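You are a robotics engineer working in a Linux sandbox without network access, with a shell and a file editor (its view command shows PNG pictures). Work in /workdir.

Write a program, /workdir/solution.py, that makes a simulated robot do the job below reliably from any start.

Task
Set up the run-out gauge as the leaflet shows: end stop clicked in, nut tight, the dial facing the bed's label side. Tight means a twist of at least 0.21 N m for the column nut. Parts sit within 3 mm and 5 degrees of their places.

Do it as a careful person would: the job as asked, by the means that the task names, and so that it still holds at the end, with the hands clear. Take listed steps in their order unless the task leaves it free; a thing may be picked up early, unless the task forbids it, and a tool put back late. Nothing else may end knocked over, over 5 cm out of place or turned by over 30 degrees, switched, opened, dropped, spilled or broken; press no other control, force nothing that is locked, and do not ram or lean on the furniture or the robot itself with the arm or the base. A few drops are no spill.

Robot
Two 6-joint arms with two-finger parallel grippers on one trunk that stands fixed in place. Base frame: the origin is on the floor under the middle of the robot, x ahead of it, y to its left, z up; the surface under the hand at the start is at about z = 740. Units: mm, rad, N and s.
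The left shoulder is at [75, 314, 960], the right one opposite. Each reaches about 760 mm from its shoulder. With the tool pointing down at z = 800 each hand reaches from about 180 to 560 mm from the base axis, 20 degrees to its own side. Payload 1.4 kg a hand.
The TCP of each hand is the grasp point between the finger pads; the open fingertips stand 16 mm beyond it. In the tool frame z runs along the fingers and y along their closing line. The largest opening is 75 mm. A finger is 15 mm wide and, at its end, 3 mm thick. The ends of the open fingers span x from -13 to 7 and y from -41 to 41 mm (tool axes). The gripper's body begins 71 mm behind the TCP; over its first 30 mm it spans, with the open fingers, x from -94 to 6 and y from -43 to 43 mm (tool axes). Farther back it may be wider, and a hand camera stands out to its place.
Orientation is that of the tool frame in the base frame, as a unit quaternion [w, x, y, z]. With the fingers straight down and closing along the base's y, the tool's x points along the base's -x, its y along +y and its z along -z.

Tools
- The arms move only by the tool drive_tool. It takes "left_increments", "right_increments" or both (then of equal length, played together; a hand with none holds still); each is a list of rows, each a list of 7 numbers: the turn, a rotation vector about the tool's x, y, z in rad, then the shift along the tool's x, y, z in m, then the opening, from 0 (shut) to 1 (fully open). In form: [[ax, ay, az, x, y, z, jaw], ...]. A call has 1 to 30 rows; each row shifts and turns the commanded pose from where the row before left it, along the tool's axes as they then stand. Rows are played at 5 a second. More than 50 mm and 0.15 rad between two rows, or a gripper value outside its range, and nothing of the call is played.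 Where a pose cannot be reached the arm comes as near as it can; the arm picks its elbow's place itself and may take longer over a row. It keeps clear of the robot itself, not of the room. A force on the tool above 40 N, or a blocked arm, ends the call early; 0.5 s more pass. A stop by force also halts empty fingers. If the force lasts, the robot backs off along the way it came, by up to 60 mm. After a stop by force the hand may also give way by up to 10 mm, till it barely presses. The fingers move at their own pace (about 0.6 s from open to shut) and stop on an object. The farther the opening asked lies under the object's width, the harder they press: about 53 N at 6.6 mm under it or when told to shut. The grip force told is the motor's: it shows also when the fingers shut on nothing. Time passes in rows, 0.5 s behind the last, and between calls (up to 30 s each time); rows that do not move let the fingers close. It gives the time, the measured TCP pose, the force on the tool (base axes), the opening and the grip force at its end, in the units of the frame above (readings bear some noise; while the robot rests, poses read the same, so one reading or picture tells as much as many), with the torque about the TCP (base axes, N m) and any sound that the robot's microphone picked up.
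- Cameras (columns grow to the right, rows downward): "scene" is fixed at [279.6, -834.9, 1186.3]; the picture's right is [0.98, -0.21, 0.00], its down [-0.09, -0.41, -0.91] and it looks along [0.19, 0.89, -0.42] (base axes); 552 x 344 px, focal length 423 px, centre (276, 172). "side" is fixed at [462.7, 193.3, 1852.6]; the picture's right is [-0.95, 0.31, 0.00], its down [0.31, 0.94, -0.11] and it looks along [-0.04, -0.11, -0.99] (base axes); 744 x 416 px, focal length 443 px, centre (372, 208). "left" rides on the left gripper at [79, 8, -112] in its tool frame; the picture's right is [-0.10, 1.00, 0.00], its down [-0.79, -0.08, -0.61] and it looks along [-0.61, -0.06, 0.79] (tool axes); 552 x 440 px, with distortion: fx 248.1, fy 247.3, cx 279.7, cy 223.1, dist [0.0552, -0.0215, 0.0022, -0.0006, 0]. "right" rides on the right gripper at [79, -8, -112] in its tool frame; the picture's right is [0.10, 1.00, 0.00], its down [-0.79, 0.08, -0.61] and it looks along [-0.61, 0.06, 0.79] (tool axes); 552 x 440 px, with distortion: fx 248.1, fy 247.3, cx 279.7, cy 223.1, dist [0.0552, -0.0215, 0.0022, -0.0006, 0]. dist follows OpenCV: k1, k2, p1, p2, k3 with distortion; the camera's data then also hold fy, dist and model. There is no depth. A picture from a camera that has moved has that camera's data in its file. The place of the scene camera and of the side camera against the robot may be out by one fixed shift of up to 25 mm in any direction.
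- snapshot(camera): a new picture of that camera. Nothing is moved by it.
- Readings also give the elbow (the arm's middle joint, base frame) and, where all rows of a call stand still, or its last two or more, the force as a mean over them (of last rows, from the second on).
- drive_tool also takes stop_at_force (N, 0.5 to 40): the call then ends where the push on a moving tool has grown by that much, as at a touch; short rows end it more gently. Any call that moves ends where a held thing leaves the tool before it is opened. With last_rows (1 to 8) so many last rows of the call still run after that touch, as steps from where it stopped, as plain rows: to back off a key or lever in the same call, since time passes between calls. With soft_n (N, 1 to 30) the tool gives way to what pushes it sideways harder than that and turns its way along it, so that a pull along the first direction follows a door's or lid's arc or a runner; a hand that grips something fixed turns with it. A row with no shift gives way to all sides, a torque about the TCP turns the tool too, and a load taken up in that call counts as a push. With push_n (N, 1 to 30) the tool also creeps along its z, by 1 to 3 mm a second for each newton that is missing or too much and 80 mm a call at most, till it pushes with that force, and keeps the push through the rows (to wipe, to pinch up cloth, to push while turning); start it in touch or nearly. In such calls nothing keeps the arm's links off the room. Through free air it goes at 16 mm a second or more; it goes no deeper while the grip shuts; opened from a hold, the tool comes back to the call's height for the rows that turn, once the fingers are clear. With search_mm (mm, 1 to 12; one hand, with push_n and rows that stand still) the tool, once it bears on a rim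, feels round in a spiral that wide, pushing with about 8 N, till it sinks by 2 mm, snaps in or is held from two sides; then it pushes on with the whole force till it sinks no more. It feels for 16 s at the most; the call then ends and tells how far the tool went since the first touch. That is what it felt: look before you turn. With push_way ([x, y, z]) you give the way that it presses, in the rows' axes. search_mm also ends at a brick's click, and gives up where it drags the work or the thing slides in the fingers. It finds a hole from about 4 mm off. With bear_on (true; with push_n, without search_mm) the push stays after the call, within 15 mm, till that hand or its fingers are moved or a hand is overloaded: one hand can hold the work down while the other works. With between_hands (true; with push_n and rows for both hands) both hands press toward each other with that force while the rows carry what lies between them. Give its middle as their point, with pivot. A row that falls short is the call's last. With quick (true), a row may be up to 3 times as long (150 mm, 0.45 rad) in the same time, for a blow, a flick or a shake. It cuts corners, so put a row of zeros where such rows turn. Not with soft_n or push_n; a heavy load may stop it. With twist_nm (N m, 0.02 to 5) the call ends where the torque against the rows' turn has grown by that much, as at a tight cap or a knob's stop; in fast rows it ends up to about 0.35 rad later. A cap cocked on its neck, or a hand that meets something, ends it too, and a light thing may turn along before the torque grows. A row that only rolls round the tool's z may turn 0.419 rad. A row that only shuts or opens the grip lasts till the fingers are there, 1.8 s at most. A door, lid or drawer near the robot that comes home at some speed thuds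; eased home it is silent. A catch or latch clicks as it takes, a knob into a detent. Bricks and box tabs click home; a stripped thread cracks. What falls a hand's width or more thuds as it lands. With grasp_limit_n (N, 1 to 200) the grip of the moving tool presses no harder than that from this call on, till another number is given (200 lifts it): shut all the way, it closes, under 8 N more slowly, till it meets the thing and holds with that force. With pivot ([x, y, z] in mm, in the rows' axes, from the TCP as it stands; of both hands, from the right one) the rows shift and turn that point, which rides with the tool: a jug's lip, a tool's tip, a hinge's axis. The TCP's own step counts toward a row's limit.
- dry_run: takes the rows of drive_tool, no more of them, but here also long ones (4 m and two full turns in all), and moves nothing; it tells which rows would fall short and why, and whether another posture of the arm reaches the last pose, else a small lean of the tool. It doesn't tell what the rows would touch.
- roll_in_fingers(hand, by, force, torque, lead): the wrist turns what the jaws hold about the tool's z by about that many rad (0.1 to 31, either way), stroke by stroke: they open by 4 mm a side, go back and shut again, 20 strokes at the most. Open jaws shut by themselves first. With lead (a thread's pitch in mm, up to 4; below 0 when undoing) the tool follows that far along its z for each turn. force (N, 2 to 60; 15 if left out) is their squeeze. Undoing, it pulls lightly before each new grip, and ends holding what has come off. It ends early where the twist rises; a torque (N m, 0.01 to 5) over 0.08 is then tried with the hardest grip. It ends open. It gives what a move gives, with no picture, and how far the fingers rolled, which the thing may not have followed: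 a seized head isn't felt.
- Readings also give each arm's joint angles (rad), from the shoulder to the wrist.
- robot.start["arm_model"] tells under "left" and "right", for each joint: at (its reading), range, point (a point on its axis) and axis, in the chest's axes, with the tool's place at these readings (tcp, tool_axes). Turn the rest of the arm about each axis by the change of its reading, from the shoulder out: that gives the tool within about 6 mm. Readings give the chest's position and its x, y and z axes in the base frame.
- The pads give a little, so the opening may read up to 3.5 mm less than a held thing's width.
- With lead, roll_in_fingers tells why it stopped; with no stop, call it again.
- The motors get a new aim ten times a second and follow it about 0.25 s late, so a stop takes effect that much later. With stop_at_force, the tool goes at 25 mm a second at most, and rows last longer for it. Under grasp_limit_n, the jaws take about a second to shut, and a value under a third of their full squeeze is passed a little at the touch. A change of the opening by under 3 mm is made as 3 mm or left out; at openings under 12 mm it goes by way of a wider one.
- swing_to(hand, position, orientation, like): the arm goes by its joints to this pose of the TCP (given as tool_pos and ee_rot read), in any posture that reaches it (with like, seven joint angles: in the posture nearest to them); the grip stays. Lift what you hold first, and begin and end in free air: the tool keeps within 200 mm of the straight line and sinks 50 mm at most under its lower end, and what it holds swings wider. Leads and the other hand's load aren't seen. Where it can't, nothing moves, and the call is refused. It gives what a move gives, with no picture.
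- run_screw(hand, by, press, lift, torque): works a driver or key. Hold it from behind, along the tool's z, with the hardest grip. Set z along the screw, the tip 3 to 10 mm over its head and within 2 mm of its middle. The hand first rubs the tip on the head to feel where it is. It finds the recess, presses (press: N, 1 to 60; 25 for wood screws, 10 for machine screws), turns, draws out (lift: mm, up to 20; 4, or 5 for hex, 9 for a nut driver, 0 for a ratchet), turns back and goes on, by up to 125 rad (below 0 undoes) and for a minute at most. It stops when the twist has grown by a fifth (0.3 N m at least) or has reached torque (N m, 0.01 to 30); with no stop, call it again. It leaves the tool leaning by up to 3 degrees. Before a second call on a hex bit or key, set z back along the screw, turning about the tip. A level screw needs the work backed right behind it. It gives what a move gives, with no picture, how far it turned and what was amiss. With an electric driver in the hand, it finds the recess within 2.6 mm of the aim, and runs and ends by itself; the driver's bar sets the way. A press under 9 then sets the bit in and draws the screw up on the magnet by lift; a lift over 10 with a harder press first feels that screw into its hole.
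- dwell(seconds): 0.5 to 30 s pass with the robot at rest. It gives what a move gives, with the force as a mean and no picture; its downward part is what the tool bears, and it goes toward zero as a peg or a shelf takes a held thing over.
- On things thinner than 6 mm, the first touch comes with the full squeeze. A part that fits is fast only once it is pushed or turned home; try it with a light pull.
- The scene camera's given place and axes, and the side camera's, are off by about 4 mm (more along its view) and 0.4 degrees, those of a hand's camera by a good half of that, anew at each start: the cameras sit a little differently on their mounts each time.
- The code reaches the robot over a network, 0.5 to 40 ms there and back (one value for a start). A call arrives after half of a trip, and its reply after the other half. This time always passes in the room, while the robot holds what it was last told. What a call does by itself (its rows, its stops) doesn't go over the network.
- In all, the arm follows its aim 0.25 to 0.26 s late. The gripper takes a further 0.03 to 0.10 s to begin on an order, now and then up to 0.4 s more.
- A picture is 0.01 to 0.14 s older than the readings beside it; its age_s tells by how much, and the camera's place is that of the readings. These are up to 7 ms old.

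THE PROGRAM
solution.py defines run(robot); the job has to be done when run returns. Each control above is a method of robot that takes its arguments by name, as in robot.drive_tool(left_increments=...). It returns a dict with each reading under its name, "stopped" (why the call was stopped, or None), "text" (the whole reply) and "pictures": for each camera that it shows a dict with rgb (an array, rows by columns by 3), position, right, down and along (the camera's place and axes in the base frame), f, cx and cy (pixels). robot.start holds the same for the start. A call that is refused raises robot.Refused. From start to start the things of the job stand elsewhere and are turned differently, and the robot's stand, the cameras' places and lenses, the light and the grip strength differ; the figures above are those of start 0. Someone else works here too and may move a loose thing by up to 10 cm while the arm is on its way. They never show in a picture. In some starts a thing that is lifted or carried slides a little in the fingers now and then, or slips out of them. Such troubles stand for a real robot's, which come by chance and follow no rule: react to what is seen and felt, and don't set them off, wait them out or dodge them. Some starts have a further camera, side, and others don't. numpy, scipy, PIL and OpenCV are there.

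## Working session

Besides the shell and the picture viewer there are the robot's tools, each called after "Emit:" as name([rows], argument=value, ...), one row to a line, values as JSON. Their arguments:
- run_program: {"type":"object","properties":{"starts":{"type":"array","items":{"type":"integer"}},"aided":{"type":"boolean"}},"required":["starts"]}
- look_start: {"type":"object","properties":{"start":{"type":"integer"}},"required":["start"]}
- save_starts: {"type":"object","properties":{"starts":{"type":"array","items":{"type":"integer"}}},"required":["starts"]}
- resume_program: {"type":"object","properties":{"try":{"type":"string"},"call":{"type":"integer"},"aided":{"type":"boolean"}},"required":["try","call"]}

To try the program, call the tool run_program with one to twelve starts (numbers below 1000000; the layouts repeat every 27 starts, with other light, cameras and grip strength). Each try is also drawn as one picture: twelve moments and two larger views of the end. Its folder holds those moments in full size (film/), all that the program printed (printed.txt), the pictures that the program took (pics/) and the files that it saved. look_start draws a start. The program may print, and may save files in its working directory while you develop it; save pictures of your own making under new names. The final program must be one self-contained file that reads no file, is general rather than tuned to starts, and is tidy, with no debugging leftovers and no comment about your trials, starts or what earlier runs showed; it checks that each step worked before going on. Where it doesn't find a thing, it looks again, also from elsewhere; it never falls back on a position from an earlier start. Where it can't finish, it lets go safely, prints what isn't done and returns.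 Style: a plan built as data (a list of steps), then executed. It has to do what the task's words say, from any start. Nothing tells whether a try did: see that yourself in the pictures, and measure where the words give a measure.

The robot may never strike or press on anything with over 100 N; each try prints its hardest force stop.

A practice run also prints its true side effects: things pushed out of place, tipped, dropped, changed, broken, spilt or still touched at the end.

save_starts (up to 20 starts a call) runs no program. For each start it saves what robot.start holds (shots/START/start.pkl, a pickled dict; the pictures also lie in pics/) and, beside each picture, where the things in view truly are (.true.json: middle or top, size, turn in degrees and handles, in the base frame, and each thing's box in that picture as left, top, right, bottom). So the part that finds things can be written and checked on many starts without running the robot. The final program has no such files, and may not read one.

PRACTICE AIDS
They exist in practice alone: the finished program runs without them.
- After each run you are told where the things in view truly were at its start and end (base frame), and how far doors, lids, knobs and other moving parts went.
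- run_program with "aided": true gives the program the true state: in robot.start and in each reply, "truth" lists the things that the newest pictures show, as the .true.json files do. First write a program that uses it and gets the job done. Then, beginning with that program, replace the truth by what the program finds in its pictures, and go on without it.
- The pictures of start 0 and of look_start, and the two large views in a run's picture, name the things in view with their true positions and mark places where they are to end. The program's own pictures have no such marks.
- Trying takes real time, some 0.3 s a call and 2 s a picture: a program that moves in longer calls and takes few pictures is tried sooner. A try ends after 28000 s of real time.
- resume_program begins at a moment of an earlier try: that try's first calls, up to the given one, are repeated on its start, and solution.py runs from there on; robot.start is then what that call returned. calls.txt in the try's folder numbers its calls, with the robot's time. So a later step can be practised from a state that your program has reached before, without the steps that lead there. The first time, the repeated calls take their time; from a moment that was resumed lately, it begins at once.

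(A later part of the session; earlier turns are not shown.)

```bash
cd /workdir && cat src/e_plan.py src/f_move.py
```

```text
# ------------------------------------------------------------------------------------------- planning

ROOM = 25.   # a clearance beyond this is as good as any
POST = Shape(9).rod(110, 0, 150).done()


def placed(balls, poses):
    return np.concatenate([apply(poses, balls[:, :3]), np.broadcast_to(balls[:, 3:], (len(poses), len(balls), 1))], -1)


def skin_balls(shape, step, radius):
    return np.pad(shape.skin(step), ((0, 0), (0, 1)), constant_values=radius)


def gaps(balls, solids):
    """The least gap between each set of balls and the solids."""
    least = np.full(len(balls), ROOM)
    low, high = balls[..., :3].min(1), balls[..., :3].max(1)
    for shape, M in solids:
        corners = apply(M, np.array(box(*zip(shape.low, shape.high))))
        sets = np.flatnonzero(((low < corners.max(0) + ROOM) & (high > corners.min(0) - ROOM)).all(1))
        points = apply(inverse(M), balls[sets, :, :3])
        k, i = np.nonzero(((points > shape.low - ROOM) & (points < shape.high + ROOM)).all(-1))
        for part in np.array_split(np.arange(len(k)), len(k) // 20000 + 1) if len(k) else ():
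            np.minimum.at(least, sets[k[part]], shape.gap(points[k[part], i[part]]) - balls[sets[k[part]], i[part], 3])
    return least


def clearance(cell, arm, balls, ignore=(), other=False):
    """The least gap from each set of balls to the table, the things, the unseen surroundings and the robot."""
    if not len(balls):
        return np.zeros(0)
    solids = [(t.shape, t.pose) for t in cell.things if t.known and t not in ignore and t is not arm.held]
    solids += [(TRUNK, HERE)] + [(POST, a.foot) for a in cell.arms] + (cell.other(arm).solids() if other else [])
    height = balls[..., 2] - TABLE
    outside = (balls[..., :2] @ cell.fence[:, :2].T + cell.fence[:, 2]).max(-1, initial=-1e3)
    free = np.minimum(height - cell.floor, np.maximum(75 + height / 4 - outside, height - 310)) - balls[..., 3]
    return np.minimum(free.min(1), gaps(balls, solids))


def link_balls(frames):
    return np.concatenate([placed(skin_balls(LINKS[k], 40, 8), frames[k]) for k in (2, 3)], 1)


def way_clearance(cell, arm, joints, ignore=()):
    """The clearance of the whole arm, with what it holds, at each set of joint angles."""
    frames = arm.frames_at(joints)
    balls = [placed(hand_balls(round(arm.opening)), frames[-1]), link_balls(frames)]
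    if arm.held:
        balls.append(placed(skin_balls(arm.held.shape, 8, 0), frames[-1] @ arm.held.local))
    return clearance(cell, arm, np.concatenate(balls, 1), ignore, True)


def joint_line(arm, a, b, step):
    """Joint angles from a (left out) to b, so many that the hand moves by step at most from one to the next."""
    tools = link_frames(arm.side, np.linspace(a, b, 9))[-1]
    length = 8 * max(max(distance, 260 * angle) for distance, angle in map(apart, tools, tools[1:]))
    return np.linspace(a, b, int(max(length, 220 * np.abs(b - a).max()) / step) + 2)[1:]


def find_way(cell, arm, tool):
    """Corners of a free way through joint space to a tool pose, or None."""
    ends = np.array([arm.joints, arm.solve(tool)])
    tools = arm.frames_at(ends)[-1]
    end_room = way_clearance(cell, arm, ends)
    if end_room[1] < 2:
        return None

    @lru_cache(None)
    def is_free(a, b):
        joints = joint_line(arm, np.array(a), np.array(b), 16)
        points = arm.frames_at(joints)[-1][:, :3, 3]
        need = (end_room - 2 + .12 * np.linalg.norm(points[:, None] - tools[:, :3, 3], axis=-1)).min(1)
        return (way_clearance(cell, arm, joints) > np.minimum(need, 18)).all()

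    def exits(M):
        inward = unit((arm.foot[:3, 3] - M[:3, 3]) * [1, 1, 0])
        poses = np.array([pose(p=up * Z + near * inward) @ M @ shift(z=-back) for up, near, back in (
            (50, 0, 0), (0, 0, 70), (60, 20, 50), (130, 30, 0), (110, 110, 0), (180, 90, 0), (20, 90, 40))])
        return [()] + [(tuple(q),) for q in arm.solve(poses[np.isfinite(arm.strain(poses))])]

    rest = arm.solve(shift(45, arm.side * 90) @ rest_pose(arm))
    middles = [(), (tuple(rest),)] + [(tuple(np.clip(q, JOINT_LOW + .2, JOINT_HIGH - .2)),) for q in
                                      (ends.mean(0) + rest) / 2 + cell.rng.normal(0, .3, (6, 6))]
    first, last = [(tuple(q),) for q in ends]
    leave = [a for a in exits(tools[0]) if not a or is_free(*first, *a)]
    arrive = [b for b in exits(tools[1]) if not b or is_free(*b, *last)]
    ways = [first + a + middle + b + last for a, middle, b in product(leave, middles, arrive)]
    for way in sorted(ways, key=lambda way: np.linalg.norm(np.diff(way, axis=0), axis=1).sum() + .15 * len(way)):
        if all(is_free(a, b) for a, b in zip(way, way[1:])):
            return np.array(way)
    return None


def rest_pose(arm):
    return shift(230, -arm.side * 400, 990) @ turn(Y, -15 * DEG) @ DOWN


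SIGHT = np.array([-np.sin(18 * DEG), 0, np.cos(18 * DEG)])   # where the camera's view is free, tool axes
ATTITUDES = combine(spins(Z, 18), turn(Y, np.arange(0, -80, -12) * DEG), DOWN, turn(Z, np.arange(-75, 76, 25) * DEG))


def viewpoints(cell, arm, target, distance, liking, keep_off):
    """Free tool poses whose camera looks at a point, best first; liking gives a cost by line of sight."""
    sights, tools, costs = ATTITUDES[:, :3, :3] @ SIGHT, [], []
    for scale, cost in ((1, 0), (1.25, .5), (1.6, 1.2)):
        tools.append(pose(p=target - sights * distance * scale) @ ATTITUDES @ pose(p=-arm.camera.local[:3, 3]))
        moved = np.linalg.norm(arm.solve(tools[-1]) - arm.joints, axis=1)
        costs.append(cost + liking(sights) + .5 * arm.strain(tools[-1]) + .15 * moved)
    tools, costs = np.concatenate(tools), np.concatenate(costs)
    order = np.argsort(costs)[:min(400, np.isfinite(costs).sum())]
    for batch in np.array_split(order, len(order) // 25 + 1) if len(order) else ():
        room = gaps(placed(hand_balls(round(arm.opening)), tools[batch]), keep_off)
        yield from tools[batch[np.minimum(room, way_clearance(cell, arm, arm.solve(tools[batch]))) > 18]]


def pressing_pose(cell, thing):
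    """The arm, and the pose of its shut fingers on a thing's top, that press down with the least give."""
    attitudes = combine(spins(Z, 18), turn(Y, np.arange(0, -45, -4) * DEG), DOWN)
    corners = TIP + np.clip(-40 * attitudes[:, 2, :1], -4, 4) * X
    tools = pose(p=(thing.pose @ shift(z=thing.shape.high[2]))[:3, 3]) @ attitudes @ pose(p=-corners)
    choices = []
    for arm in cell.arms:
        near = tools[np.isfinite(arm.strain(tools) + arm.strain(shift(z=40) @ tools))]
        for tool in near[clearance(cell, arm, placed(hand_balls(0), near), [thing]) > 8]:
            choices.append((100 * np.linalg.norm(arm.give(arm.solve(tool))) + .3 * arm.strain(tool), arm, tool))
    if not choices:
        raise Trouble(f'no hand can press on the {thing.kind.name}')
    _, arm, tool = min(choices, key=lambda choice: choice[0])
    return arm, inverse(thing.pose) @ tool


@dataclass
class Move:
    """What to do next with a part: a grip on it (in its frame), and where it is to be first."""
    what: str   # 'pick', 'nudge', 'fit', 'set down', 'hand over' or 'turn'
    cost: float
    arm: Arm = None
    tool: np.ndarray = None
    width: float = 0
    place: np.ndarray = None   # in the room, or for a fit in the frame of the goal


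class Route:
    """The cheapest way to get a part to its goal: in one grip, or with set-downs or a hand-over."""
    SET_DOWN, HAND_OVER = 2.5, 4.
    IN_THE_AIR = combine(shift((340, 410, 410), (0, -70, 70), (940, 970, 970)),
                         pose(Rotation.random(700, random_state=1).as_matrix()))

    def __init__(self, cell, thing, goal, depth):
        self.cell, self.thing, self.kind, self.depth = cell, thing, thing.kind, depth
        self.goals = goal @ self.kind.symmetry
        self.to_go = {arm: self.stance(arm, self.goals, self.kind.tools, self.kind.widths, depth).min(1)
                      + self.kind.costs for arm in cell.arms}
        self.stations = None

    def stance(self, arm, places, tools, widths, depth):
        """Costs of gripping or letting go, by grip and by the part's place."""
        tools = (places[None] @ tools[:, None]).reshape(-1, 4, 4)
        widths, cost = np.repeat(widths, len(places)), arm.strain(tools)
        low = apply(tools, np.array([[7, 0, 16], [-94, 0, -38], [89, 0, -104]]))[..., 2].min(1) < TABLE
        cost[low | (tools[:, 2, 2] > .2)] = np.inf
        k = np.flatnonzero(np.isfinite(cost))
        cost[k] += .3 * (arm.strain(shift(z=depth + 15) @ tools[k]) + arm.strain(tools[k] @ shift(z=-50)))
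        cost[k] += (np.arccos(np.clip(-tools[k, 2, 2], -1, 1)) / (45 * DEG)) ** 2
        for width in np.unique(widths):
            k, room = np.flatnonzero(np.isfinite(cost) & (widths == width)), ROOM
            for opening, back in ((opening_for(width), 0), (width, 0), (opening_for(width), 30)):
                balls = placed(hand_balls(opening), tools[k] @ shift(z=-back))
                room = np.minimum(room, clearance(self.cell, arm, balls, [self.thing]))
                cost[k[room < 1.2]] = np.inf
                k, room = k[room >= 1.2], room[room >= 1.2]
            cost[k] += 2 / room
        return cost.reshape(-1, len(places))

    def free_spots(self):
        """A few places on the table, among the things, with the most room round them."""
        x, y = np.meshgrid(np.arange(220, 620, 12), np.arange(-420, 520, 12))
        spots = np.c_[x.ravel(), y.ravel(), np.full(x.size, TABLE + 6)]
        room = np.minimum(85, 45 + self.kind.shape.radius - (spots[:, :2] @ self.cell.field[:, :2].T
                                                             + self.cell.field[:, 2]).max(1) * 2)
        for other in self.cell.things:
            if other.known and other is not self.thing:
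                room = np.minimum(room, other.shape.gap(apply(inverse(other.pose), spots)))
        chosen = []
        for arm, reach in product(self.cell.arms, (290, 420)):
            worth = room - .12 * np.abs(np.linalg.norm(spots[:, :2] - arm.foot[:2, 3], axis=1) - reach)
            best = np.argmax(np.where(room > self.kind.shape.radius + 8, worth, -1e3))
            if room[best] > self.kind.shape.radius + 8:
                chosen.append(spots[best] * [1, 1, 0])
        return np.unique(chosen, axis=0).reshape(-1, 3)

    def on_the_table(self, rests):
        """The part at the free spots, turned every way."""
        rests = [pose(p=-apply(M, self.kind.shape.centre[None])[0] * [1, 1, 0]) @ M for M in rests]
        return combine(pose(p=self.free_spots()), spins(Z, 18), rests)

    def add_stations(self):
        """Lets the cost to go of every grip profit from setting the part down and taking it anew."""
        kind, self.stations = self.kind, self.on_the_table(self.kind.stands)
        if len(self.stations):
            at = {arm: self.stance(arm, self.stations, kind.tools, kind.widths, 5) + .3 * kind.costs[:, None]
                  for arm in self.cell.arms}
            for _ in range(2):
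                self.from_station = np.min([(at[arm] + self.to_go[arm][:, None]).min(0) for arm in at], 0)
                for arm in at:
                    self.to_go[arm] = np.minimum(self.to_go[arm], self.SET_DOWN + (at[arm] + self.from_station).min(1))

    def hand_overs(self, giver, tools, widths):
        """For each of the giver's grips, the best hand-over."""
        taker, kind = self.cell.other(giver), self.kind
        best = np.argsort(self.to_go[taker])[:max(12, 160 // len(kind.symmetry))]
        best = best[np.isfinite(self.to_go[taker][best])]
        if not len(best):
            return [Move('hand over', np.inf)] * len(tools)
        takes, grips = combine(kind.symmetry, kind.tools[best]), np.tile(best, len(kind.symmetry))
        places = self.IN_THE_AIR @ pose(p=-kind.shape.centre)
        take_cost = np.array([taker.strain(places @ take) for take in takes]) + self.to_go[taker][grips, None]
        moves = []
        for tool, width in zip(tools, widths):
            cost = take_cost + giver.strain(places @ tool)
            room = np.zeros(len(takes))
            for wide in np.unique(kind.widths[grips]):
                k = np.flatnonzero((kind.widths[grips] == wide) & np.isfinite(cost.min(1)))
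                if len(k):
                    room[k] = np.min([gaps(placed(hand_balls(a), takes[k]), hand_solids(tool, b)) for a, b in (
                        (opening_for(wide), width), (wide, opening_for(width)), (wide, width))], 0)
            cost += np.where(room > 4, 10 / np.maximum(room, 4), np.inf)[:, None] + self.HAND_OVER
            moves.append(Move('hand over', np.inf))
            for k, s in zip(*np.unravel_index(np.argsort(cost, None)[:15], cost.shape)):
                if np.isfinite(cost[k, s]) and self.can_meet(giver, places[s] @ tool, places[s] @ takes[k]):
                    moves[-1] = Move('hand over', cost[k, s], taker, takes[k], kind.widths[grips[k]], places[s])
                    break
        return moves

    def can_meet(self, giver, give, take):
        """Whether both arms have room at these poses and can back off from them."""
        for arm, tool, facing in ((giver, give, take), (self.cell.other(giver), take, give)):
            tools, other = tool @ shift(z=(0, -70)), self.cell.other(arm)
            if not np.isfinite(arm.strain(tools)).all():
                return False
            links, hand = link_balls(arm.frames_at(arm.solve(tools))), placed(hand_balls(FULL_OPENING), tools)
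            if min(gaps(links, other.solids(other.solve(facing))).min(),
                   clearance(self.cell, arm, np.concatenate([links, hand], 1), [self.thing]).min()) < 20:
                return False
        return True

    def pick(self):
        """The grip to begin with."""
        kind, places, moves = self.kind, self.thing.pose @ self.kind.symmetry, []
        lift = self.depth if self.thing.parent else 5
        cost = {arm: self.stance(arm, places, kind.tools, kind.widths, lift) + .5 * kind.costs[:, None]
                for arm in self.cell.arms}

        def move(arm, grip, to_go):
            return Move('pick', cost[arm][grip].min() + to_go, arm,
                        kind.symmetry[cost[arm][grip].argmin()] @ kind.tools[grip], kind.widths[grip])

        def best():
            for arm in cost:
                grip = np.argmin(cost[arm].min(1) + self.to_go[arm])
                moves.append(move(arm, grip, self.to_go[arm][grip]))
            return min(moves, key=lambda m: m.cost)

        if best().cost > self.SET_DOWN + 3.5:
            self.add_stations()
        if best().cost > self.HAND_OVER + 5:
            for arm in cost:
                grips = np.argsort(cost[arm].min(1))[:24]
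                grips = grips[np.isfinite(cost[arm].min(1)[grips])]
                for grip, over in zip(grips, self.hand_overs(arm, kind.tools[grips], kind.widths[grips])):
                    moves.append(move(arm, grip, over.cost))
        return best() if np.isfinite(best().cost) or self.thing.parent else self.nudge()

    def nudge(self):
        """A push with the shut fingers on one end of a part that swings it round till a hand can grip it."""
        cell, thing, kind, moves = self.cell, self.thing, self.kind, [Move('nudge', np.inf)]
        others = [(t.shape, t.pose) for t in cell.things if t.known and t is not thing]
        for side, end, angle in product((1, -1), (1, -1), np.arange(30, 91, 15) * DEG) if thing.pose[2, 2] > .9 else ():
            touch, pivot = shift(side * (kind.shape.high[0] + 4), end * .78 * kind.shape.high[1], 7.5), shift(
                y=-end * .37 * kind.shape.high[1])
            swing = thing.pose @ pivot @ turn(Z, side * end * np.linspace(-20 * DEG, angle, 12)) @ inverse(pivot)
            if gaps(placed(skin_balls(kind.shape, 8, 0), swing[3:]), others).min() < 4:
                continue
            after = min((self.stance(arm, swing[-1:], kind.tools, kind.widths, 5)[:, 0] + self.to_go[arm]).min()
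                        for arm in cell.arms)
            for arm in cell.arms if np.isfinite(after) else ():
                paths = pose(p=(swing @ touch)[:, :3, 3]) @ ATTITUDES[:, None] @ pose(p=-TIP)
                cost = arm.strain(paths).max(1) + arm.strain(shift(z=30) @ paths[:, 0]) + 3 * ATTITUDES[:, 2, 2]
                for k in np.argsort(cost)[:min(40, np.isfinite(cost).sum())]:
                    balls = placed(hand_balls(0), paths[k])
                    if min(clearance(cell, arm, balls, [thing]).min(), clearance(cell, arm, balls[:1])[0]) > 2:
                        moves.append(Move('nudge', cost[k] + after + angle, arm, inverse(thing.pose) @ paths[k],
                                          place=swing[-1]))
                        break
        return min(moves, key=lambda m: m.cost)

    def strokes(self):
        """The grip that can turn the part furthest about its upright axis, and its lowest and highest angle."""
        best, step = (Move('turn', np.inf), 0, 0), 5 * DEG
        for arm in self.cell.arms:
            costs = self.stance(arm, self.goals[0] @ spins(Z, 72), self.kind.tools, self.kind.widths, self.depth)
            for tool, width, cost in zip(self.kind.tools, self.kind.widths, np.tile(costs, 2)):
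                for first, count in product(np.flatnonzero(np.isfinite(cost[:72])), range(7, 37, 2)):
                    total = cost[first:first + count + 1].max() + 60 / count
                    if total < best[0].cost:
                        best = Move('turn', total, arm, tool, width), first * step, (first + count) * step
        return best

    def put_aside(self, arm):
        """A place on the table where the arm can leave the part, as it would lie if it can."""
        kind, tool = self.kind, inverse(self.thing.local)[None]
        for rests in (kind.stands + kind.falls, [kind.resting(pose(self.thing.pose[:3, :3]))]):
            places = combine(self.on_the_table(rests), kind.symmetry[::max(1, len(kind.symmetry) // 12)])
            cost = self.stance(arm, places, tool, np.array([arm.width]), 5)[0] if len(places) else np.inf
            if np.isfinite(cost).any():
                return Move('set down', cost.min(), arm, place=places[cost.argmin()])
        raise Trouble(f'there is no place to leave the {kind.name}')

    def carry(self, arm, width):
        """Where to take the part from the grip that the arm has on it."""
        tool, widths = inverse(self.thing.local)[None], np.array([width])
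        cost = self.stance(arm, self.goals, tool, widths, self.depth)[0]
        moves = [Move('fit', cost.min(), arm, place=self.kind.symmetry[cost.argmin()])]
        if moves[0].cost > self.SET_DOWN + 4:
            if self.stations is None:
                self.add_stations()
            if len(self.stations):
                places = combine(self.stations, self.kind.symmetry[:2])
                cost = self.stance(arm, places, tool, widths, 5)[0] + self.SET_DOWN
                cost += np.repeat(self.from_station, len(places) // len(self.stations))
                moves.append(Move('set down', cost.min(), arm, place=places[cost.argmin()]))
        if min(m.cost for m in moves) > self.HAND_OVER + 4:
            moves += self.hand_overs(arm, tool, widths)
        return min(moves, key=lambda m: m.cost)


# --------------------------------------------------------------------------------------------- motion

def travel(cell, arm, tool):
    """Takes the hand through free air to a pose; the other hand makes room if it has to."""
    way = find_way(cell, arm, tool)
    if way is None and not cell.other(arm).held and park(cell, cell.other(arm)):
        way = find_way(cell, arm, tool)
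    if way is None:
        raise Trouble(f'no free way for the {arm.name} hand')
    follow_way(arm, way)


def follow_way(arm, way):
    legs = [np.r_[joint_line(arm, a, b, 30), [b]] for a, b in zip(way, way[1:])]
    stopped = arm.follow(np.vstack(legs))['stopped']
    if stopped:
        raise Trouble(f'the {arm.name} arm was stopped on its way: {stopped}')


def park(cell, arm):
    """Takes a hand to its resting place; True if it has moved."""
    way = find_way(cell, arm, rest_pose(arm)) if apart(arm.pose, rest_pose(arm))[0] > 30 else None
    if way is not None:
        follow_way(arm, way)
    return way is not None


def line(arm, tool, step=12, **options):
    """Moves the hand straight to a pose, by step mm a row."""
    distance, angle = apart(arm.pose, tool)
    return arm.follow(arm.solve(between(arm.pose, tool, int(max(distance, 260 * angle) / step) + 1)), **options)


def settle(arm, tool, within=1.2):
    """Repeats a move until the readings agree with the pose."""
    for _ in range(3):
        distance, angle = apart(arm.pose, tool)
        if max(distance, 60 * angle) < within:
            break
        line(arm, tool, 6)


def look_at(cell, arm, target, distance, liking, keep_off=()):
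    """Points an arm's camera at a target; False if there is no way to."""
    for tool in islice(viewpoints(cell, arm, target, distance, liking, keep_off), 4):
        way = find_way(cell, arm, tool)
        if way is not None:
            follow_way(arm, way)
            return True
    return False


def from_above(sights):
    return 6 * (1 + sights[:, 2])


def approach(cell, arm, grip):
    """Takes the open hand to a place behind a grip, from which its camera sees the thing."""
    tools = np.array([shift(z=up) @ grip @ shift(z=-back) for up, back in ((10, 60), (25, 40), (0, 45), (0, 30))])
    for tool in tools[np.isfinite(arm.strain(tools))]:
        if way_clearance(cell, arm, arm.solve(tool[None]))[0] > 6:
            return travel(cell, arm, tool)
    travel(cell, arm, tools[-1])
```

```bash
cd /workdir && cat src/g_job.py
```

```text
# -------------------------------------------------------------------------------------------- the job

@dataclass(eq=False)
class Step:
    """One step of the job: an action of Job, and the part, what it goes on, and where."""
    action: str
    name: str
    kind: Kind = None
    base: str = None
    goal: np.ndarray = None
    depth: float = 10   # how far over its seat the part is free
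    slide: float = 0    # how far from its goal, along the bed, the part is lowered

    def __str__(self):
        return f"{self.action.replace('_', ' ')} the {self.name}"


PLAN = [
    Step('survey', 'table'),
    Step('fit', 'first stand', STAND, 'bed', shift(-75, BAR_Y, BED_TOP)),
    Step('fit', 'second stand', STAND, 'bed', shift(75, BAR_Y, BED_TOP)),
    Step('fit', 'first roller', ROLLER, 'first stand', shift(0, 16.5, 35) @ ALONG_X, 22),
    Step('fit', 'second roller', ROLLER, 'first stand', shift(0, -16.5, 35) @ ALONG_X, 22),
    Step('fit', 'third roller', ROLLER, 'second stand', shift(0, 16.5, 35) @ ALONG_X, 22),
    Step('fit', 'fourth roller', ROLLER, 'second stand', shift(0, -16.5, 35) @ ALONG_X, 22),
    Step('fit', 'end stop', STOP, 'bed', shift(STOP_X, BAR_Y, BED_TOP + 1), 12),
    Step('click_in', 'end stop', STOP, 'bed', shift(STOP_X, BAR_Y, BED_TOP)),
    Step('fit', 'column', COLUMN, 'bed', shift(0, 36, SOCKET_TOP), 27),
    Step('fit', 'test bar', BAR, 'bed', shift(-.5, BAR_Y, 65.2) @ ALONG_X, 16, slide=9),
    Step('fit', 'dial arm', DIAL_ARM, 'column', shift(0, -29, 48.5), 31),
    Step('fit', 'nut', NUT, 'column', shift(z=69.9)),
    Step('tighten', 'nut', NUT, 'column', shift(z=62.5)),
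    Step('fit', 'dial', DIAL, 'dial arm', shift(0, -29, 14), 38),
]
SURVEY = ((300, 380, 0, 0), (470, 340, 0, 10), (470, 120, -15, 10), (310, 130, -20, 0))   # x, y, heading, tilt
LOOSE = (BED, RACK, HOLDER, REST, STAND, STAND, DIAL, DIAL_ARM, NUT)
STORED = ((HOLDER, COLUMN, shift(z=42)), (HOLDER, STOP, shift(-62, 0, 42)), (REST, BAR, shift(z=24.5) @ ALONG_X),
          *((RACK, ROLLER, shift(0, y, 35) @ ALONG_X) for y in (-69, -23, 23, 69)))
PITCH, TWIST = 1.25, .21   # of the nut's thread, and what counts as tight (N m)
TRIES = 6
PRESS = 7   # how far a part is sent past what it bears on, which makes about 3 N


class Job:
    def __init__(self, robot):
        self.cell = cell = Cell(robot)
        stores = {kind: cell.add(kind) for kind in LOOSE}
        for store, kind, where in STORED:
            cell.add(kind, stores[store], where, spread(.5, .5, 2 if kind is BAR else .5, 1, 1, 2))
        self.built = {'bed': stores[BED]}

    # ------------------------------------------------------------------------------------- looking

    def survey(self, step):
        """Finds all things and learns the arms' errors on the way."""
        cell = self.cell
        for arm in cell.arms:
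            cell.check_mount(arm, View(cell.robot.start['pictures'][arm.name]))
            arm.set_opening(24)
        for arm in cell.arms:
            park(cell, cell.other(arm))
            for x, y, heading, tilt in SURVEY:
                attitude = turn(Z, -arm.side * heading * DEG) @ turn(Y, -tilt * DEG) @ DOWN
                travel(cell, arm, shift(x, -arm.side * y, 965) @ attitude)
                cell.scan(arm)
        self.find_lost()
        cell.belief.cov *= 4

    def find_lost(self):
        for thing in self.cell.things:
            if thing.lost:
                self.search(thing)
        self.cell.fence_in()

    def search(self, thing):
        """Looks for a lost thing where it was last seen or glimpsed, and then all over the table."""
        cell, tried = self.cell, []
        spots = [np.array([x, y, TABLE]) for y in (-130, 130, -360, 380) for x in (320, 560)]
        while thing.lost:
            hints = [spot for _, spot in sorted(thing.hints, key=lambda hint: -hint[0])] if len(tried) < 5 else []
            fresh = [spot for spot in hints + spots if all(np.linalg.norm(spot - old) > 60 for old in tried)]
            if not fresh:
                raise Trouble(f'the {thing.kind.name} is not to be found')
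            tried.append(fresh[0])
            arm = self.nearest_arm(fresh[0])
            park(cell, cell.other(arm))
            if look_at(cell, arm, fresh[0], 250 + thing.shape.radius / 2, from_above):
                cell.scan(arm)

    def nearest_arm(self, point):
        return min((arm for arm in self.cell.arms if not arm.held), key=lambda arm: np.linalg.norm(point - arm.foot[:3, 3]))

    def inspect(self, thing):
        """Has a close look at a loose thing."""
        cell, arm = self.cell, self.nearest_arm(thing.middle)
        park(cell, cell.other(arm))
        if look_at(cell, arm, thing.middle, 190 + thing.shape.radius / 2, from_above):
            cell.tell_from_twins(arm, self.sight(arm, thing), thing)

    def sight(self, arm, thing, least=SEEN):
        """Makes sure that a thing is where it is believed to be."""
        view = self.cell.snapshot(arm)
        result = self.cell.observe(arm, view, [thing])[thing]
        if result and result.found < least:
            if not isinstance(thing.parent, Arm):
                (thing.root if thing.stored else thing).lose(fell=thing.free and thing.parent is not None)
            raise Trouble(f'the {thing.kind.name} is not where it was')
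        return view

    def look(self, eyes, *things):
        return [self.cell.observe(eye, last=things) for eye in eyes]

    def watch(self, arm, target, solids):
        """Sends the other hand to look at a target from the side; returns the arms whose cameras show it."""
        cell, other = self.cell, self.cell.other(arm)
        own = unit(target - arm.camera.pose[:3, 3])
        blockers = [(shape, pose(p=-target) @ M, 3) for shape, M in arm.solids() + solids]
        blockers += [(t.shape, pose(p=-target) @ t.pose, 0) for t in cell.things
                     if t.known and t.shape.gap(apply(inverse(t.pose), target[None]))[0] > 12]

        def liking(sights):
            hidden = ~unhidden(-200 * sights, blockers)
            return 2.5 * (sights @ own) ** 2 + 4 * (sights[:, 2] + .55) ** 2 + 10 * hidden

        return [arm, other] if look_at(cell, other, target, 175, liking, solids) else [arm]

    # ------------------------------------------------------------------------------------ handling

    def take(self, thing, move):
        """Steers the open hand on to a thing by sight and grips it."""
        cell, arm = self.cell, move.arm
        arm.set_opening(opening_for(move.width))
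        approach(cell, arm, thing.pose @ move.tool)
        if thing.root.parent is None:
            thing.root.loosen(thing.root.cov_in_room(.7, .7, 0, 0, 0, .5))
        cell.check_mount(arm, self.sight(arm, thing))
        for back, within in ((30, 2.5), (14, 2.5), (0, 1.5)):
            settle(arm, thing.pose @ move.tool @ shift(z=-back), within)
            self.sight(arm, thing, GONE)
        settle(arm, thing.pose @ move.tool, 1.5)
        self.shut(arm, thing, move.width)
        self.hold(arm, thing, move.tool, move.width)

    def shut(self, arm, thing, width):
        arm.set_opening(0)
        if not width - 5 < (opening := arm.opening) < width + 2.5:
            self.back_off(arm, width)
            raise Trouble(f'the fingers shut to {opening:.0f} mm on the {thing.kind.name}')

    def hold(self, arm, thing, tool, width):
        """Notes that the fingers have shut on a thing, which centres it between them."""
        if thing.stored:
            thing.root.loosen(thing.root.cov_in_room(2, 2, 0, 0, 0, 1))
        thing.attach(arm)
        arm.held, arm.width, thing.fitted, thing.stored = thing, width, False, False
        thing.loosen(arm.cov_of_held(.5, 1.5, .5, 3, 1.5, 3))
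        self.cell.belief.learn(thing, arm, inverse(tool), np.linalg.inv(arm.cov_of_held(30, .4, 30, 1.5, 60, 1.5)))

    def check_hold(self, arm):
        """Sees how the thing now sits in the fingers."""
        arm.held.loosen(arm.cov_of_held(1, .1, 1, .3, 3, .3))
        self.look([arm], arm.held)

    def back_off(self, arm, width, by=35):
        arm.held = None
        arm.set_opening(opening_for(width))
        line(arm, arm.pose @ shift(z=-by), 8)

    def let_go(self, arm, base):
        """Leaves the held thing on a base (None for the table)."""
        thing = arm.held
        arm.press()
        thing.attach(base)
        thing.loosen(thing.cov_in_room(.7, .7, 1, 1.5, 1.5, 1.5))
        self.back_off(arm, arm.width)

    def pick(self, thing, move, lift):
        """Grips a thing and lifts it straight up."""
        park(self.cell, self.cell.other(move.arm))
        self.take(thing, move)
        line(move.arm, shift(z=lift) @ move.arm.pose, 6, free=False)
        self.check_hold(move.arm)

    def nudge(self, thing, move):
        """Swings a thing round on the table with the shut fingers."""
        cell, arm = self.cell, move.arm
        park(cell, cell.other(arm))
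        arm.set_opening(0)
        travel(cell, arm, shift(z=30) @ thing.pose @ move.tool[0])
        self.sight(arm, thing)
        path = thing.pose @ move.tool
        settle(arm, path[0], 2)
        arm.follow(arm.solve(path), free=False)
        line(arm, shift(z=25) @ path[-2], 6)
        thing.lay(move.place, thing.pose)
        thing.loosen(thing.cov_in_room(7, 7, 0, 0, 0, 12))
        self.inspect(thing)

    def set_down(self, move):
        cell, arm, thing = self.cell, move.arm, move.arm.held
        park(cell, cell.other(arm))
        travel(cell, arm, shift(z=24) @ move.place @ inverse(thing.local))
        self.check_hold(arm)
        line(arm, shift(z=7) @ move.place @ inverse(thing.local), 6)
        line(arm, shift(z=-PRESS) @ move.place @ inverse(thing.local), 3, free=False)
        self.let_go(arm, None)
        thing.lay(thing.pose, move.place)
        thing.loosen(thing.cov_in_room(2.5, 2.5, 0, 0, 0, 3))
        thing.fell = True
        self.sight(arm, thing)

    def hand_over(self, giver, move):
        cell, thing = self.cell, giver.held
        park(cell, move.arm)
        travel(cell, giver, move.place @ inverse(thing.local))
        self.check_hold(giver)
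        self.take(thing, move)
        self.back_off(giver, giver.width, 70)
        self.check_hold(move.arm)

    def fetch(self, step):
        """Gets the step's part into a hand, in a grip that can fit it; returns that move."""
        cell = self.cell
        thing = min((t for t in cell.things if t.kind is step.kind and not t.fitted),
                    key=lambda t: (t.parent is None or t.stored, t.stored, t.middle[0]))
        if thing.parent is None and len(step.kind.twins):
            self.inspect(thing)
        for _ in range(6):
            route = Route(cell, thing, self.built[step.base].pose @ step.goal, step.depth)
            if not isinstance(thing.parent, Arm):
                move = route.pick()
                if not np.isfinite(move.cost):
                    raise Trouble(f'no hand can grip the {thing.kind.name}')
                if move.what == 'nudge':
                    self.nudge(thing, move)
                    continue
                self.pick(thing, move, step.depth + 15 if thing.parent else 25)
            move = route.carry(thing.parent, thing.parent.width)
            note('carry', move.what, move.cost)
            if not np.isfinite(move.cost):
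                break
            if move.what == 'fit':
                return move
            if move.what == 'set down':
                self.set_down(move)
            else:
                self.hand_over(thing.parent, move)
        raise Trouble(f'the {thing.kind.name} cannot be brought to its place')

    # ------------------------------------------------------------------------------------- fitting

    def seat(self, step, move):
        """Where the part is lowered to."""
        return self.built[step.base].pose @ shift(step.slide) @ step.goal @ move.place

    def hover(self, step, move):
        """Brings the held part over its seat; returns the arms whose cameras show it."""
        cell, arm, thing, base = self.cell, move.arm, move.arm.held, self.built[step.base]

        def tool(height):
            return shift(z=height) @ self.seat(step, move) @ inverse(thing.local)

        park(cell, cell.other(arm))
        travel(cell, arm, tool(step.depth + 14))
        self.check_hold(arm)
        room = hand_solids(tool(0), FULL_OPENING) + hand_solids(tool(0) @ shift(z=-40), FULL_OPENING)
        eyes = self.watch(arm, self.seat(step, move)[:3, 3] + 8 * Z, room)
        self.look(eyes, base, thing)
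        line(arm, tool(step.depth + 4), 5)
        self.look(eyes, base, thing)
        return eyes

    def insert(self, step, move, eyes):
        """Lowers the held part; where it bears on a rim, it is lifted and tried anew in a widening pattern."""
        arm, thing, misses, centre = move.arm, move.arm.held, 0, np.zeros(3)
        phase = np.arange(10) * np.pi / 3
        while True:
            seat = self.seat(step, move)
            axis, height = pose(p=seat[:3, 3]), thing.pose[2, 3] - seat[2, 3]
            if height < 1.2 + .3 * min(misses, 3):
                return
            if misses > 20:
                line(arm, shift(z=step.depth + 12 - height) @ arm.pose, 5, free=False)
                raise Trouble(f'the {thing.kind.name} does not go in')
            aim = centre + .55 * np.sqrt(misses) * turn(Z, 2.4 * misses)[:3, 0]
            heights = height + (np.r_[2, 2, np.linspace(1, -PRESS, 8)] if misses else np.linspace(-2, -PRESS, 10))
            circle = shift(.7 * np.cos(phase + misses), .7 * np.sin(phase + misses), heights)
            twist = turn(Z, DEG * min(.3 * misses, 1.5) * np.sin(1.3 * phase + 2 * misses))
            path = pose(p=aim) @ axis @ circle @ twist @ inverse(axis) @ seat @ inverse(thing.local)
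            arm.follow(arm.solve(path), free=False)
            miss = thing.pose[:3, 3] - seat[:3, 3]
            note('  peck', misses, 'aim', aim[:2], 'miss', miss)
            if miss[2] < min(height - 3, step.depth - 3):
                misses, centre = 0, (centre + miss * [1, 1, 0]) / 2
            else:
                misses += 1
                if misses % 7 == 0:
                    thing.loosen(arm.cov_of_held(.5, .3, .5, .5, 2, .5))
                    self.look(eyes, self.built[step.base], thing)

    def misfit(self, step, thing):
        """How far a thing is from the step's goal, and at what angle; a round thing may have any spin."""
        goals = self.built[step.base].pose @ step.goal @ thing.kind.symmetry
        goal = goals[np.einsum('nij,ij->n', goals[:, :3, :3], thing.pose[:3, :3]).argmax()]
        x = to_vector(inverse(goal) @ thing.pose)
        return np.linalg.norm(x[:3]), np.linalg.norm(x[3:5] if len(goals) > 4 else x[3:])

    def confirm(self, step, thing, eyes):
        """Checks by sight that a thing sits in its place, and from then on takes it to be there."""
        base = self.built[step.base]
        fits = [fits[thing] for fits in self.look(eyes, base, thing) if fits[thing]]
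        distance, angle = self.misfit(step, thing)
        note('confirm', distance, angle / DEG, [f.found for f in fits], off(thing, base, step.goal))
        if distance > 2.6 or angle > 4 * DEG or (fits and max(result.found for result in fits) < GONE):
            raise Trouble(f'the {step.name} does not sit in its place')
        thing.fitted, self.built[step.name] = True, thing
        self.cell.belief.learn(thing, base, step.goal, np.linalg.inv(spread(.3, .3, .4, .4, .4, 1)))

    def fit(self, step):
        """Fetches a part and puts it in its place; one that slides is pushed along till it meets the end stop."""
        move = self.fetch(step)
        arm, thing, base = move.arm, move.arm.held, self.built[step.base]
        eyes = self.hover(step, move)
        note('hover', off(thing, base, step.goal @ move.place))
        self.cell.sounds = ''
        self.insert(step, move, eyes)
        if step.slide:
            line(arm, base.pose @ shift(-step.slide) @ step.goal @ move.place @ inverse(thing.local), 2, free=False)
            note('slid', off(thing, base, step.goal @ move.place))
        self.let_go(arm, base)
        thing.move(inverse(move.place))
        self.confirm(step, thing, eyes)

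    def click_in(self, step):
        """Presses on a part's top with the shut fingers, harder and harder till its catch is heard."""
        cell, thing = self.cell, self.built[step.name]
        arm, tool = pressing_pose(cell, thing)
        park(cell, cell.other(arm))
        arm.set_opening(0)
        travel(cell, arm, shift(z=35) @ thing.pose @ tool)
        for height in (12, 3):
            self.look([arm], thing)
            settle(arm, shift(z=height) @ thing.pose @ tool)
        line(arm, shift(z=-4) @ thing.pose @ tool, 2, free=False)
        for force in range(6, 27, 4):
            if 'snap' in cell.sounds or arm.press(force)['stopped'] or apart(arm.pose, thing.pose @ tool)[0] > 25:
                break
            note('press', force, cell.robot.last[f'{arm.name}_contact_force'], off(arm, thing, tool), cell.sounds)
        arm.press()
        line(arm, shift(z=35) @ arm.pose, 8, free=False)
        if 'snap' not in cell.sounds:
            raise Trouble(f'the {step.name} does not click in')
        self.confirm(step, thing, [arm])

    def tighten(self, step):
        """Runs the nut down in long strokes, and turns it on in short ones till the twist stays high."""
        cell, nut, column = self.cell, self.built[step.name], self.built[step.base]
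        move, low, high = Route(cell, nut, column.pose @ step.goal, step.depth).strokes()
        if not np.isfinite(move.cost):
            raise Trouble('no hand has room to turn the nut')
        arm, twists, grown = move.arm, [], [0]
        note('strokes', arm.name, low / DEG, high / DEG, 'tilt', np.arccos(-move.tool[2, 2]) / DEG)

        def tool(angle):
            return pose(nut.root.pose[:3, :3], nut.pose[:3, 3]) @ turn(Z, angle) @ move.tool

        def swing(first, last, down=0):
            angles = np.linspace(first, last, int(abs(last - first) / .12) + 3)[1:]
            return arm.follow(arm.solve(shift(z=-down) @ tool(angles)), free=not down)

        park(cell, cell.other(arm))
        arm.set_opening(opening_for(move.width))
        approach(cell, arm, tool(low))
        self.look([arm], nut)
        line(arm, tool(low), 8)
        while np.sum(np.array(grown[-9:]) >= TWIST) < 5:
            if len(twists) > 20 + 45 / (high - low):
                raise Trouble('the nut does not come tight')
            first = low + 30 * DEG if grown[-1] > TWIST / 2 else high
            arm.set_opening(opening_for(move.width))
            swing(low, first)
            self.look([arm], nut)
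            settle(arm, tool(first))
            self.shut(arm, nut, move.width)
            twists.append(swing(first, low, 2)[f'{arm.name}_torque'][2])
            grown = twists - np.clip(np.median(twists[:8]), 0, .12)
            arm.press()
            note('stroke', (first - low) / DEG, twists[-1], off(nut, column, step.goal)[:3], truth_of(cell, 'column nut', 'dial arm'))
            nut.move(shift(z=-np.clip(nut.local[2, 3] - step.goal[2, 3], 0, PITCH * (first - low) / (2 * np.pi))))
            nut.loosen(spread(.1, .1, .3, .1, .1, 0))
            column.loosen(spread(.1, .1, 0, .1, .1, 1))
        askew = to_vector(inverse(nut.root.pose) @ self.built['dial arm'].pose)[5]
        swing(low, low + np.clip(-askew, 0, 4 * DEG), 1)   # the twist has turned the dial arm within its play
        self.back_off(arm, move.width)
        note('askew', askew / DEG, truth_of(cell, 'column nut', 'dial arm'))
        column.loosen(spread(.2, .2, 0, .2, .2, 2))
        self.confirm(step, nut, [arm])

    # ------------------------------------------------------------------------------------ the whole

    def do(self, step):
        """Does a step, and after a mishap tries it anew."""
        for left in reversed(range(TRIES)):
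            try:
                if step.kind:
                    self.find_lost()
                return getattr(self, step.action)(step)
            except Trouble as trouble:
                note('TROUBLE', step, trouble)
                if not left:
                    raise
                print(f'{step}: {trouble}; trying again')
                self.recover()

    def recover(self):
        """Relaxes the arms, and lifts a hand that is in a tight place."""
        for arm in self.cell.arms:
            with suppress(Trouble):
                arm.press()
            with suppress(Trouble):
                if not arm.held and arm.opening > arm.jaw * FULL_OPENING + 4:
                    self.back_off(arm, arm.opening)
                if way_clearance(self.cell, arm, arm.joints[None])[0] < 6:
                    line(arm, shift(z=30) @ arm.pose, 6, free=False)

    def withdraw(self):
        """Leaves on the table whatever the hands still hold, and takes them clear of the work."""
        self.recover()
        for arm in self.cell.arms:
            with suppress(Trouble):
                if arm.held:
                    self.set_down(Route(self.cell, arm.held, arm.held.pose, 0).put_aside(arm))
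        for arm in 2 * self.cell.arms:
            with suppress(Trouble):
                park(self.cell, arm)


def run(robot):
    job = Job(robot)
    for number, step in enumerate(PLAN):
        try:
            job.do(step)
        except Trouble as trouble:
            print(f'Stopped, as {trouble}. Not done: {", ".join(map(str, PLAN[number:]))}.')
            break
    else:
        print('The gauge is set up.')
    job.withdraw()
```

```bash
cd /workdir && sed -n 125,225p src/d_cell.py; cat dev/hooks.py dev/r1.py dev/n.sh
```

```text
    def cov_in_room(self, *sd, at=None):
        """A covariance given along the room's axes, about the thing's middle, in the thing's frame."""
        A = adjoint(pose((self.pose if at is None else at)[:3, :3].T, self.shape.centre))
        return A @ spread(*sd) @ A.T


class Arm:
    """An arm: its readings, the errors between them and its true pose, and its commands."""
    OFFSET, SAG, LASH, DRIFT, FOOT = (slice(6 * k, 6 * k + 6) for k in range(5))
    ERRORS = np.r_[np.zeros(6), np.array([0, .04, .05, .3, .4, 0, -.1, -.02, 0, 0, -.06, -.06]) * DEG, np.zeros(12)]
    DRIFT_SD = np.array([.08, .06, .06, .14, .14, .16]) * DEG
    ERROR_SD = np.r_[np.array([1, 1, 1, 2.5, 3, 3.5, 0, .05, .05, .3, .4, .4, .08, .04, .04, .08, .08, .08]) * DEG,
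                     DRIFT_SD, 8, 8, 6, .7 * DEG, .7 * DEG, 0]
    FRICTION = np.array([.21, .45, .33, .23, .28, .28]) * DEG
    STIFFNESS = np.array([70, 65, 70, 11, 9, 10]) * 1000.   # N mm a rad

    def __init__(self, cell, name, side):
        self.cell, self.name, self.side = cell, name, side
        self.held, self.width = None, 0   # the thing in the fingers and its width between them
        start = cell.robot.start
        self.foot = shift(*start['arm_model'][name]['point'][0][:2]) @ pose(p=start['chest position'])
        self.errors, self.lash, self.angles, self.jaw = self.ERRORS.copy(), np.zeros(6), None, 1.
        self.slot = cell.belief.join(self, np.diag(self.ERROR_SD ** 2))
        self.read(start)
        self.aim, self.trials = self.angles, 6   # the standing command, and over how many moves it is averaged
        picture = start['pictures'][name]
        U, _, V = np.linalg.svd(np.transpose([picture['right'], picture['down'], picture['along']]))
        mount = inverse(self.foot @ link_frames(side, self.angles)[-1]) @ pose(U @ V, picture['position'])
        self.camera = Frame(cell.belief, self, mount, spread(2, 2.2, 3, .3, .3, .3))
        self.table_colour = None

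    def read(self, reply):
        """Takes the readings of a reply; the small errors are drawn anew as the joints move."""
        tool = link_frames(self.side, np.delete(reply[f'{self.name}_joint angles'], 2))[-1]
        tool[:3, 3] = reply[f'{self.name}_tool_pos'] - self.foot[:3, 3]
        angles = solve_joints(self.side, tool)
        moved = np.zeros(6) if self.angles is None else angles - self.angles
        if np.abs(moved).max() > .003:
            self.lash = np.clip(self.lash + moved / (.12 * DEG), -1, 1)
            kept = .97 * np.exp(-np.abs(moved).sum() / 1.5)
            drift, cov = np.arange(self.slot.start, self.slot.stop)[self.DRIFT], self.cell.belief.cov
            self.errors[self.DRIFT] *= kept
            cov[drift] *= kept
            cov[:, drift] *= kept
            cov[drift, drift] += (1 - kept ** 2) * self.DRIFT_SD ** 2
        self.angles, self.torques = angles, gravity_torques(self.side, angles)
        self.opening = reply[f'{self.name}_grip_width']
        self.correct(0)

    def correct(self, step):
        self.errors += step
        self.base = self.foot @ from_vector(self.errors[self.FOOT])
        self.joints = self.angles + self.joint_errors(self.torques)
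        self.frames = self.frames_at(self.joints)
        self.pose = self.frames[-1]

    def frames_at(self, joints):
        return [self.base @ F for F in link_frames(self.side, joints)]

    def joint_errors(self, torques):
        e = self.errors
        return e[self.OFFSET] + e[self.SAG] * torques + e[self.LASH] * self.lash + e[self.DRIFT]

    def motion(self):
        J, axes = np.zeros((6, len(self.cell.belief.cov))), joint_axes(self.side, self.frames)
        J[:, self.slot] = np.hstack([axes, axes * self.torques, axes * self.lash, axes, adjoint(self.base)])
        return J

    def solve(self, tools):
        return solve_joints(self.side, inverse(self.base) @ tools)

    def strain(self, tools):
        """A cost that grows toward the joints' limits; infinite for tool poses out of reach."""
        angles = self.solve(tools) - self.errors[self.OFFSET]
        room = np.minimum(angles - JOINT_LOW, JOINT_HIGH - angles)
        return np.where(room.min(-1) > .08, (.05 / np.maximum(room, .01)).sum(-1), np.inf)

    def solids(self, joints=None):
        """The arm's shapes with their poses, now or at other joint angles."""
        frames = self.frames if joints is None else self.frames_at(joints)
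        return hand_solids(frames[-1], self.opening) + [(shape, frames[k]) for k, shape in LINKS.items()]

    def follow(self, path, free=True, **options):
        """Plays true joint angles, one set a row, with each command led by the joint's friction."""
        lead, last, rows = self.aim - self.angles, self.angles, []
        for joints in path:
            angles = np.clip(joints - self.joint_errors(gravity_torques(self.side, joints)), JOINT_LOW, JOINT_HIGH)
            lead, last = np.clip(lead + 8 * (angles - last), -self.FRICTION, self.FRICTION), angles
            rows += self.rows_to(angles + lead)
        reply = self.play(rows, **options)
        if free and not reply['stopped']:
            self.aim, self.trials = self.aim + (self.angles + lead - self.aim) / self.trials, min(self.trials + 1, 14)
        return reply

    def rows_to(self, aim, step=45):
        """Rows that take the command on to the given joint angles."""
        distance, angle = apart(*link_frames(self.side, np.array([self.aim, aim]))[-1])
        tools = link_frames(self.side, np.linspace(self.aim, aim, int(max(distance / step, angle / .143)) + 2))[-1]
        self.aim = aim
        return [[*x[3:], *x[:3] / 1000] for x in map(to_vector, inverse(tools[:-1]) @ tools[1:])]


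# ======================= dev hooks
import pickle, os, time, traceback, builtins
np.set_printoptions(precision=2,suppress=True,linewidth=200)
exec(open('/workdir/dev/draw.py').read())
class Logged:
    def __init__(s,robot):
        s.robot=robot; s.start=robot.start; s.Refused=robot.Refused; s.n=0; s.f=open('log.pkl','wb'); s.last=robot.start; s.truth=robot.start.get('truth'); s.dump('start',{},robot.start)
    def dump(s,name,kw,r):
        r=dict(r)
        if r.get('pictures'): r['pictures']={c:{**p,'rgb':cv2.imencode('.png',p['rgb'])[1]} for c,p in r['pictures'].items() if c in('left','right')}
        pickle.dump((name,kw,r),s.f); s.f.flush()
    def __getattr__(s,name):
        def call(**kw):
            r=getattr(s.robot,name)(**kw); s.n+=1; s.dump(name,kw,r)
            if name!='snapshot': s.last=r
            elif r.get('truth'): s.truth=r['truth']
            return r
        return call
class Pk(pickle.Pickler):
    def persistent_id(s,o):
        if isinstance(o,Logged): return 'robot'
        if isinstance(o,Kind): return 'K'+o.name
        if isinstance(o,Step): return 'P'+o.name
        if isinstance(o,Shape):
            for k in KINDS:
                if k.shape is o: return 'S'+k.name
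class Un(pickle.Unpickler):
    def persistent_load(s,i):
        if i=='robot': return s.robot
        if i[0]=='P': return [p for p in PLAN if p.name==i[1:]][0]
        k=[k for k in KINDS if k.name==i[1:]][0]
        return k if i[0]=='K' else k.shape
    def find_class(s,m,n): return globals()[n] if n in('Job','Cell','Arm','Thing','Frame','Filter','Move') else super().find_class(m,n)
KINDS=[BED,RACK,REST,HOLDER,STAND,ROLLER,STOP,COLUMN,BAR,DIAL_ARM,NUT,DIAL]
import types, sys
_m=types.ModuleType('solmod'); sys.modules['solmod']=_m
for _c in (Job,Cell,Arm,Thing,Frame,Filter,Move): _c.__module__='solmod'; setattr(_m,_c.__name__,_c)
NOTE=open('notes.txt','w'); R=[None]; T0=time.time()
def fmt(a):
    if isinstance(a,(float,np.floating)): return '%.2f'%a
    if isinstance(a,(list,np.ndarray)) and len(a) and isinstance(a[0],(float,np.floating)): return '['+' '.join('%.1f'%x for x in a)+']'
    return str(a)
def note(*a): print('%4d'%(R[0].n if R[0] else 0),*map(fmt,a),file=NOTE,flush=True)
def save_state(job,tag):
    Pk(open('state_%s.pkl'%tag,'wb')).dump(job); note('== state',tag,'call',R[0].n+R[0].base,'real %.0fs'%(time.time()-T0))
    open('state_%s.call'%tag,'w').write(str(R[0].n+R[0].base))
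def load_state(robot,path):
    u=Un(open(path,'rb')); u.robot=robot; robot.base=int(open(path.replace('.pkl','.call')).read()); return u.load()
os.makedirs('ov',exist_ok=True)
_observe=Cell.observe
def observe(self,arm,view=None,last=(),within=380):
    view=view or self.snapshot(arm); before={t:inverse(arm.camera.pose)@t.pose for t in last}
    fits=_observe(self,arm,view,last,within)
    cv2.imwrite('ov/%04d.jpg'%R[0].n,overlay(self,arm,view,2,fits),[cv2.IMWRITE_JPEG_QUALITY,88])
    note('   see',arm.name[0],' '.join('%s %s'%(t.kind.name.split()[-1],'%.2f/%.2f d%.1f'%(fits[t].found,fits[t].shown,t.kind.distance(before[t],fits[t].pose)) if fits.get(t) else 'none') for t in last))
    return fits
Cell.observe=observe
_pick=Job.pick
def pick(self,thing,move,*a):
    note('pick',thing.kind.name,move.arm.name,'cost',move.cost,'tilt %.0f'%(np.arccos(-(thing.pose@move.tool)[2,2])/DEG),'w',move.width,'at',thing.middle); _pick(self,thing,move,*a)
    note('held, off plan',to_vector(move.tool@thing.local)/[1,1,1,DEG,DEG,DEG],'opening',move.arm.opening)
Job.pick=pick
def begin(robot):
    robot=R[0]=Logged(robot); robot.base=0; return robot
def resume(robot,run,tag):
    robot=begin(robot); job=load_state(robot,glob.glob(f'/workdir/runs/{run}*/state_{tag}.pkl')[0])
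    for t in job.cell.things:
        if not hasattr(t,'stored'): t.stored=isinstance(t.parent,Thing) and not t.fitted
    return job
import glob
def off(thing,base,goal): return to_vector(inverse(base.pose@goal)@thing.pose)/[1,1,1,DEG,DEG,DEG]
def words(r): return ' | '.join(l for l in r['text'].split('\n') if not l.startswith(('left','right','chest','time','stops so')))[:400]
def guarded(f):
    def run(robot):
        try: f(robot)
        except Exception: note(traceback.format_exc()); print(traceback.format_exc()[-200:])
    return run
def truth_of(cell,*names):
    T=cell.robot.truth or []
    return ' '.join('%s:%s,%s,%s'%(t['name'].split()[-1],[int(x) for x in t['centre']],int(t['yaw']),t['tilt']) for t in T if t['name'] in names)
def _log(name):
    f=getattr(Job,name)
    def g(s,*a): note('>>',name); return f(s,*a)
    setattr(Job,name,g)
for _n in ('nudge','set_down','hand_over','search'): _log(_n)
def go(job,first=0,last=99):
    try:
        for i,step in list(enumerate(PLAN))[first:last]:
            note('## step',i,step); job.do(step); save_state(job,i+1)
        print('DONE')
    except Trouble as e: note('GAVE UP',e); print('GAVE UP',step,e)
    if last==99: job.withdraw()
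    note('end real %.0fs'%(time.time()-T0))
@guarded
def run(robot):
    go(Job(begin(robot)))
#!/bin/bash
# compact notes of a run
for d in /workdir/runs/$1*; do echo "# $(basename $d)"; grep -v ' see \|== state\|carry fit' $d/notes.txt | cut -c1-170 | awk '/peck/{printf "%s:%s,%s,%s ", $3,$8,$9,$10; next} {print}'; done
```

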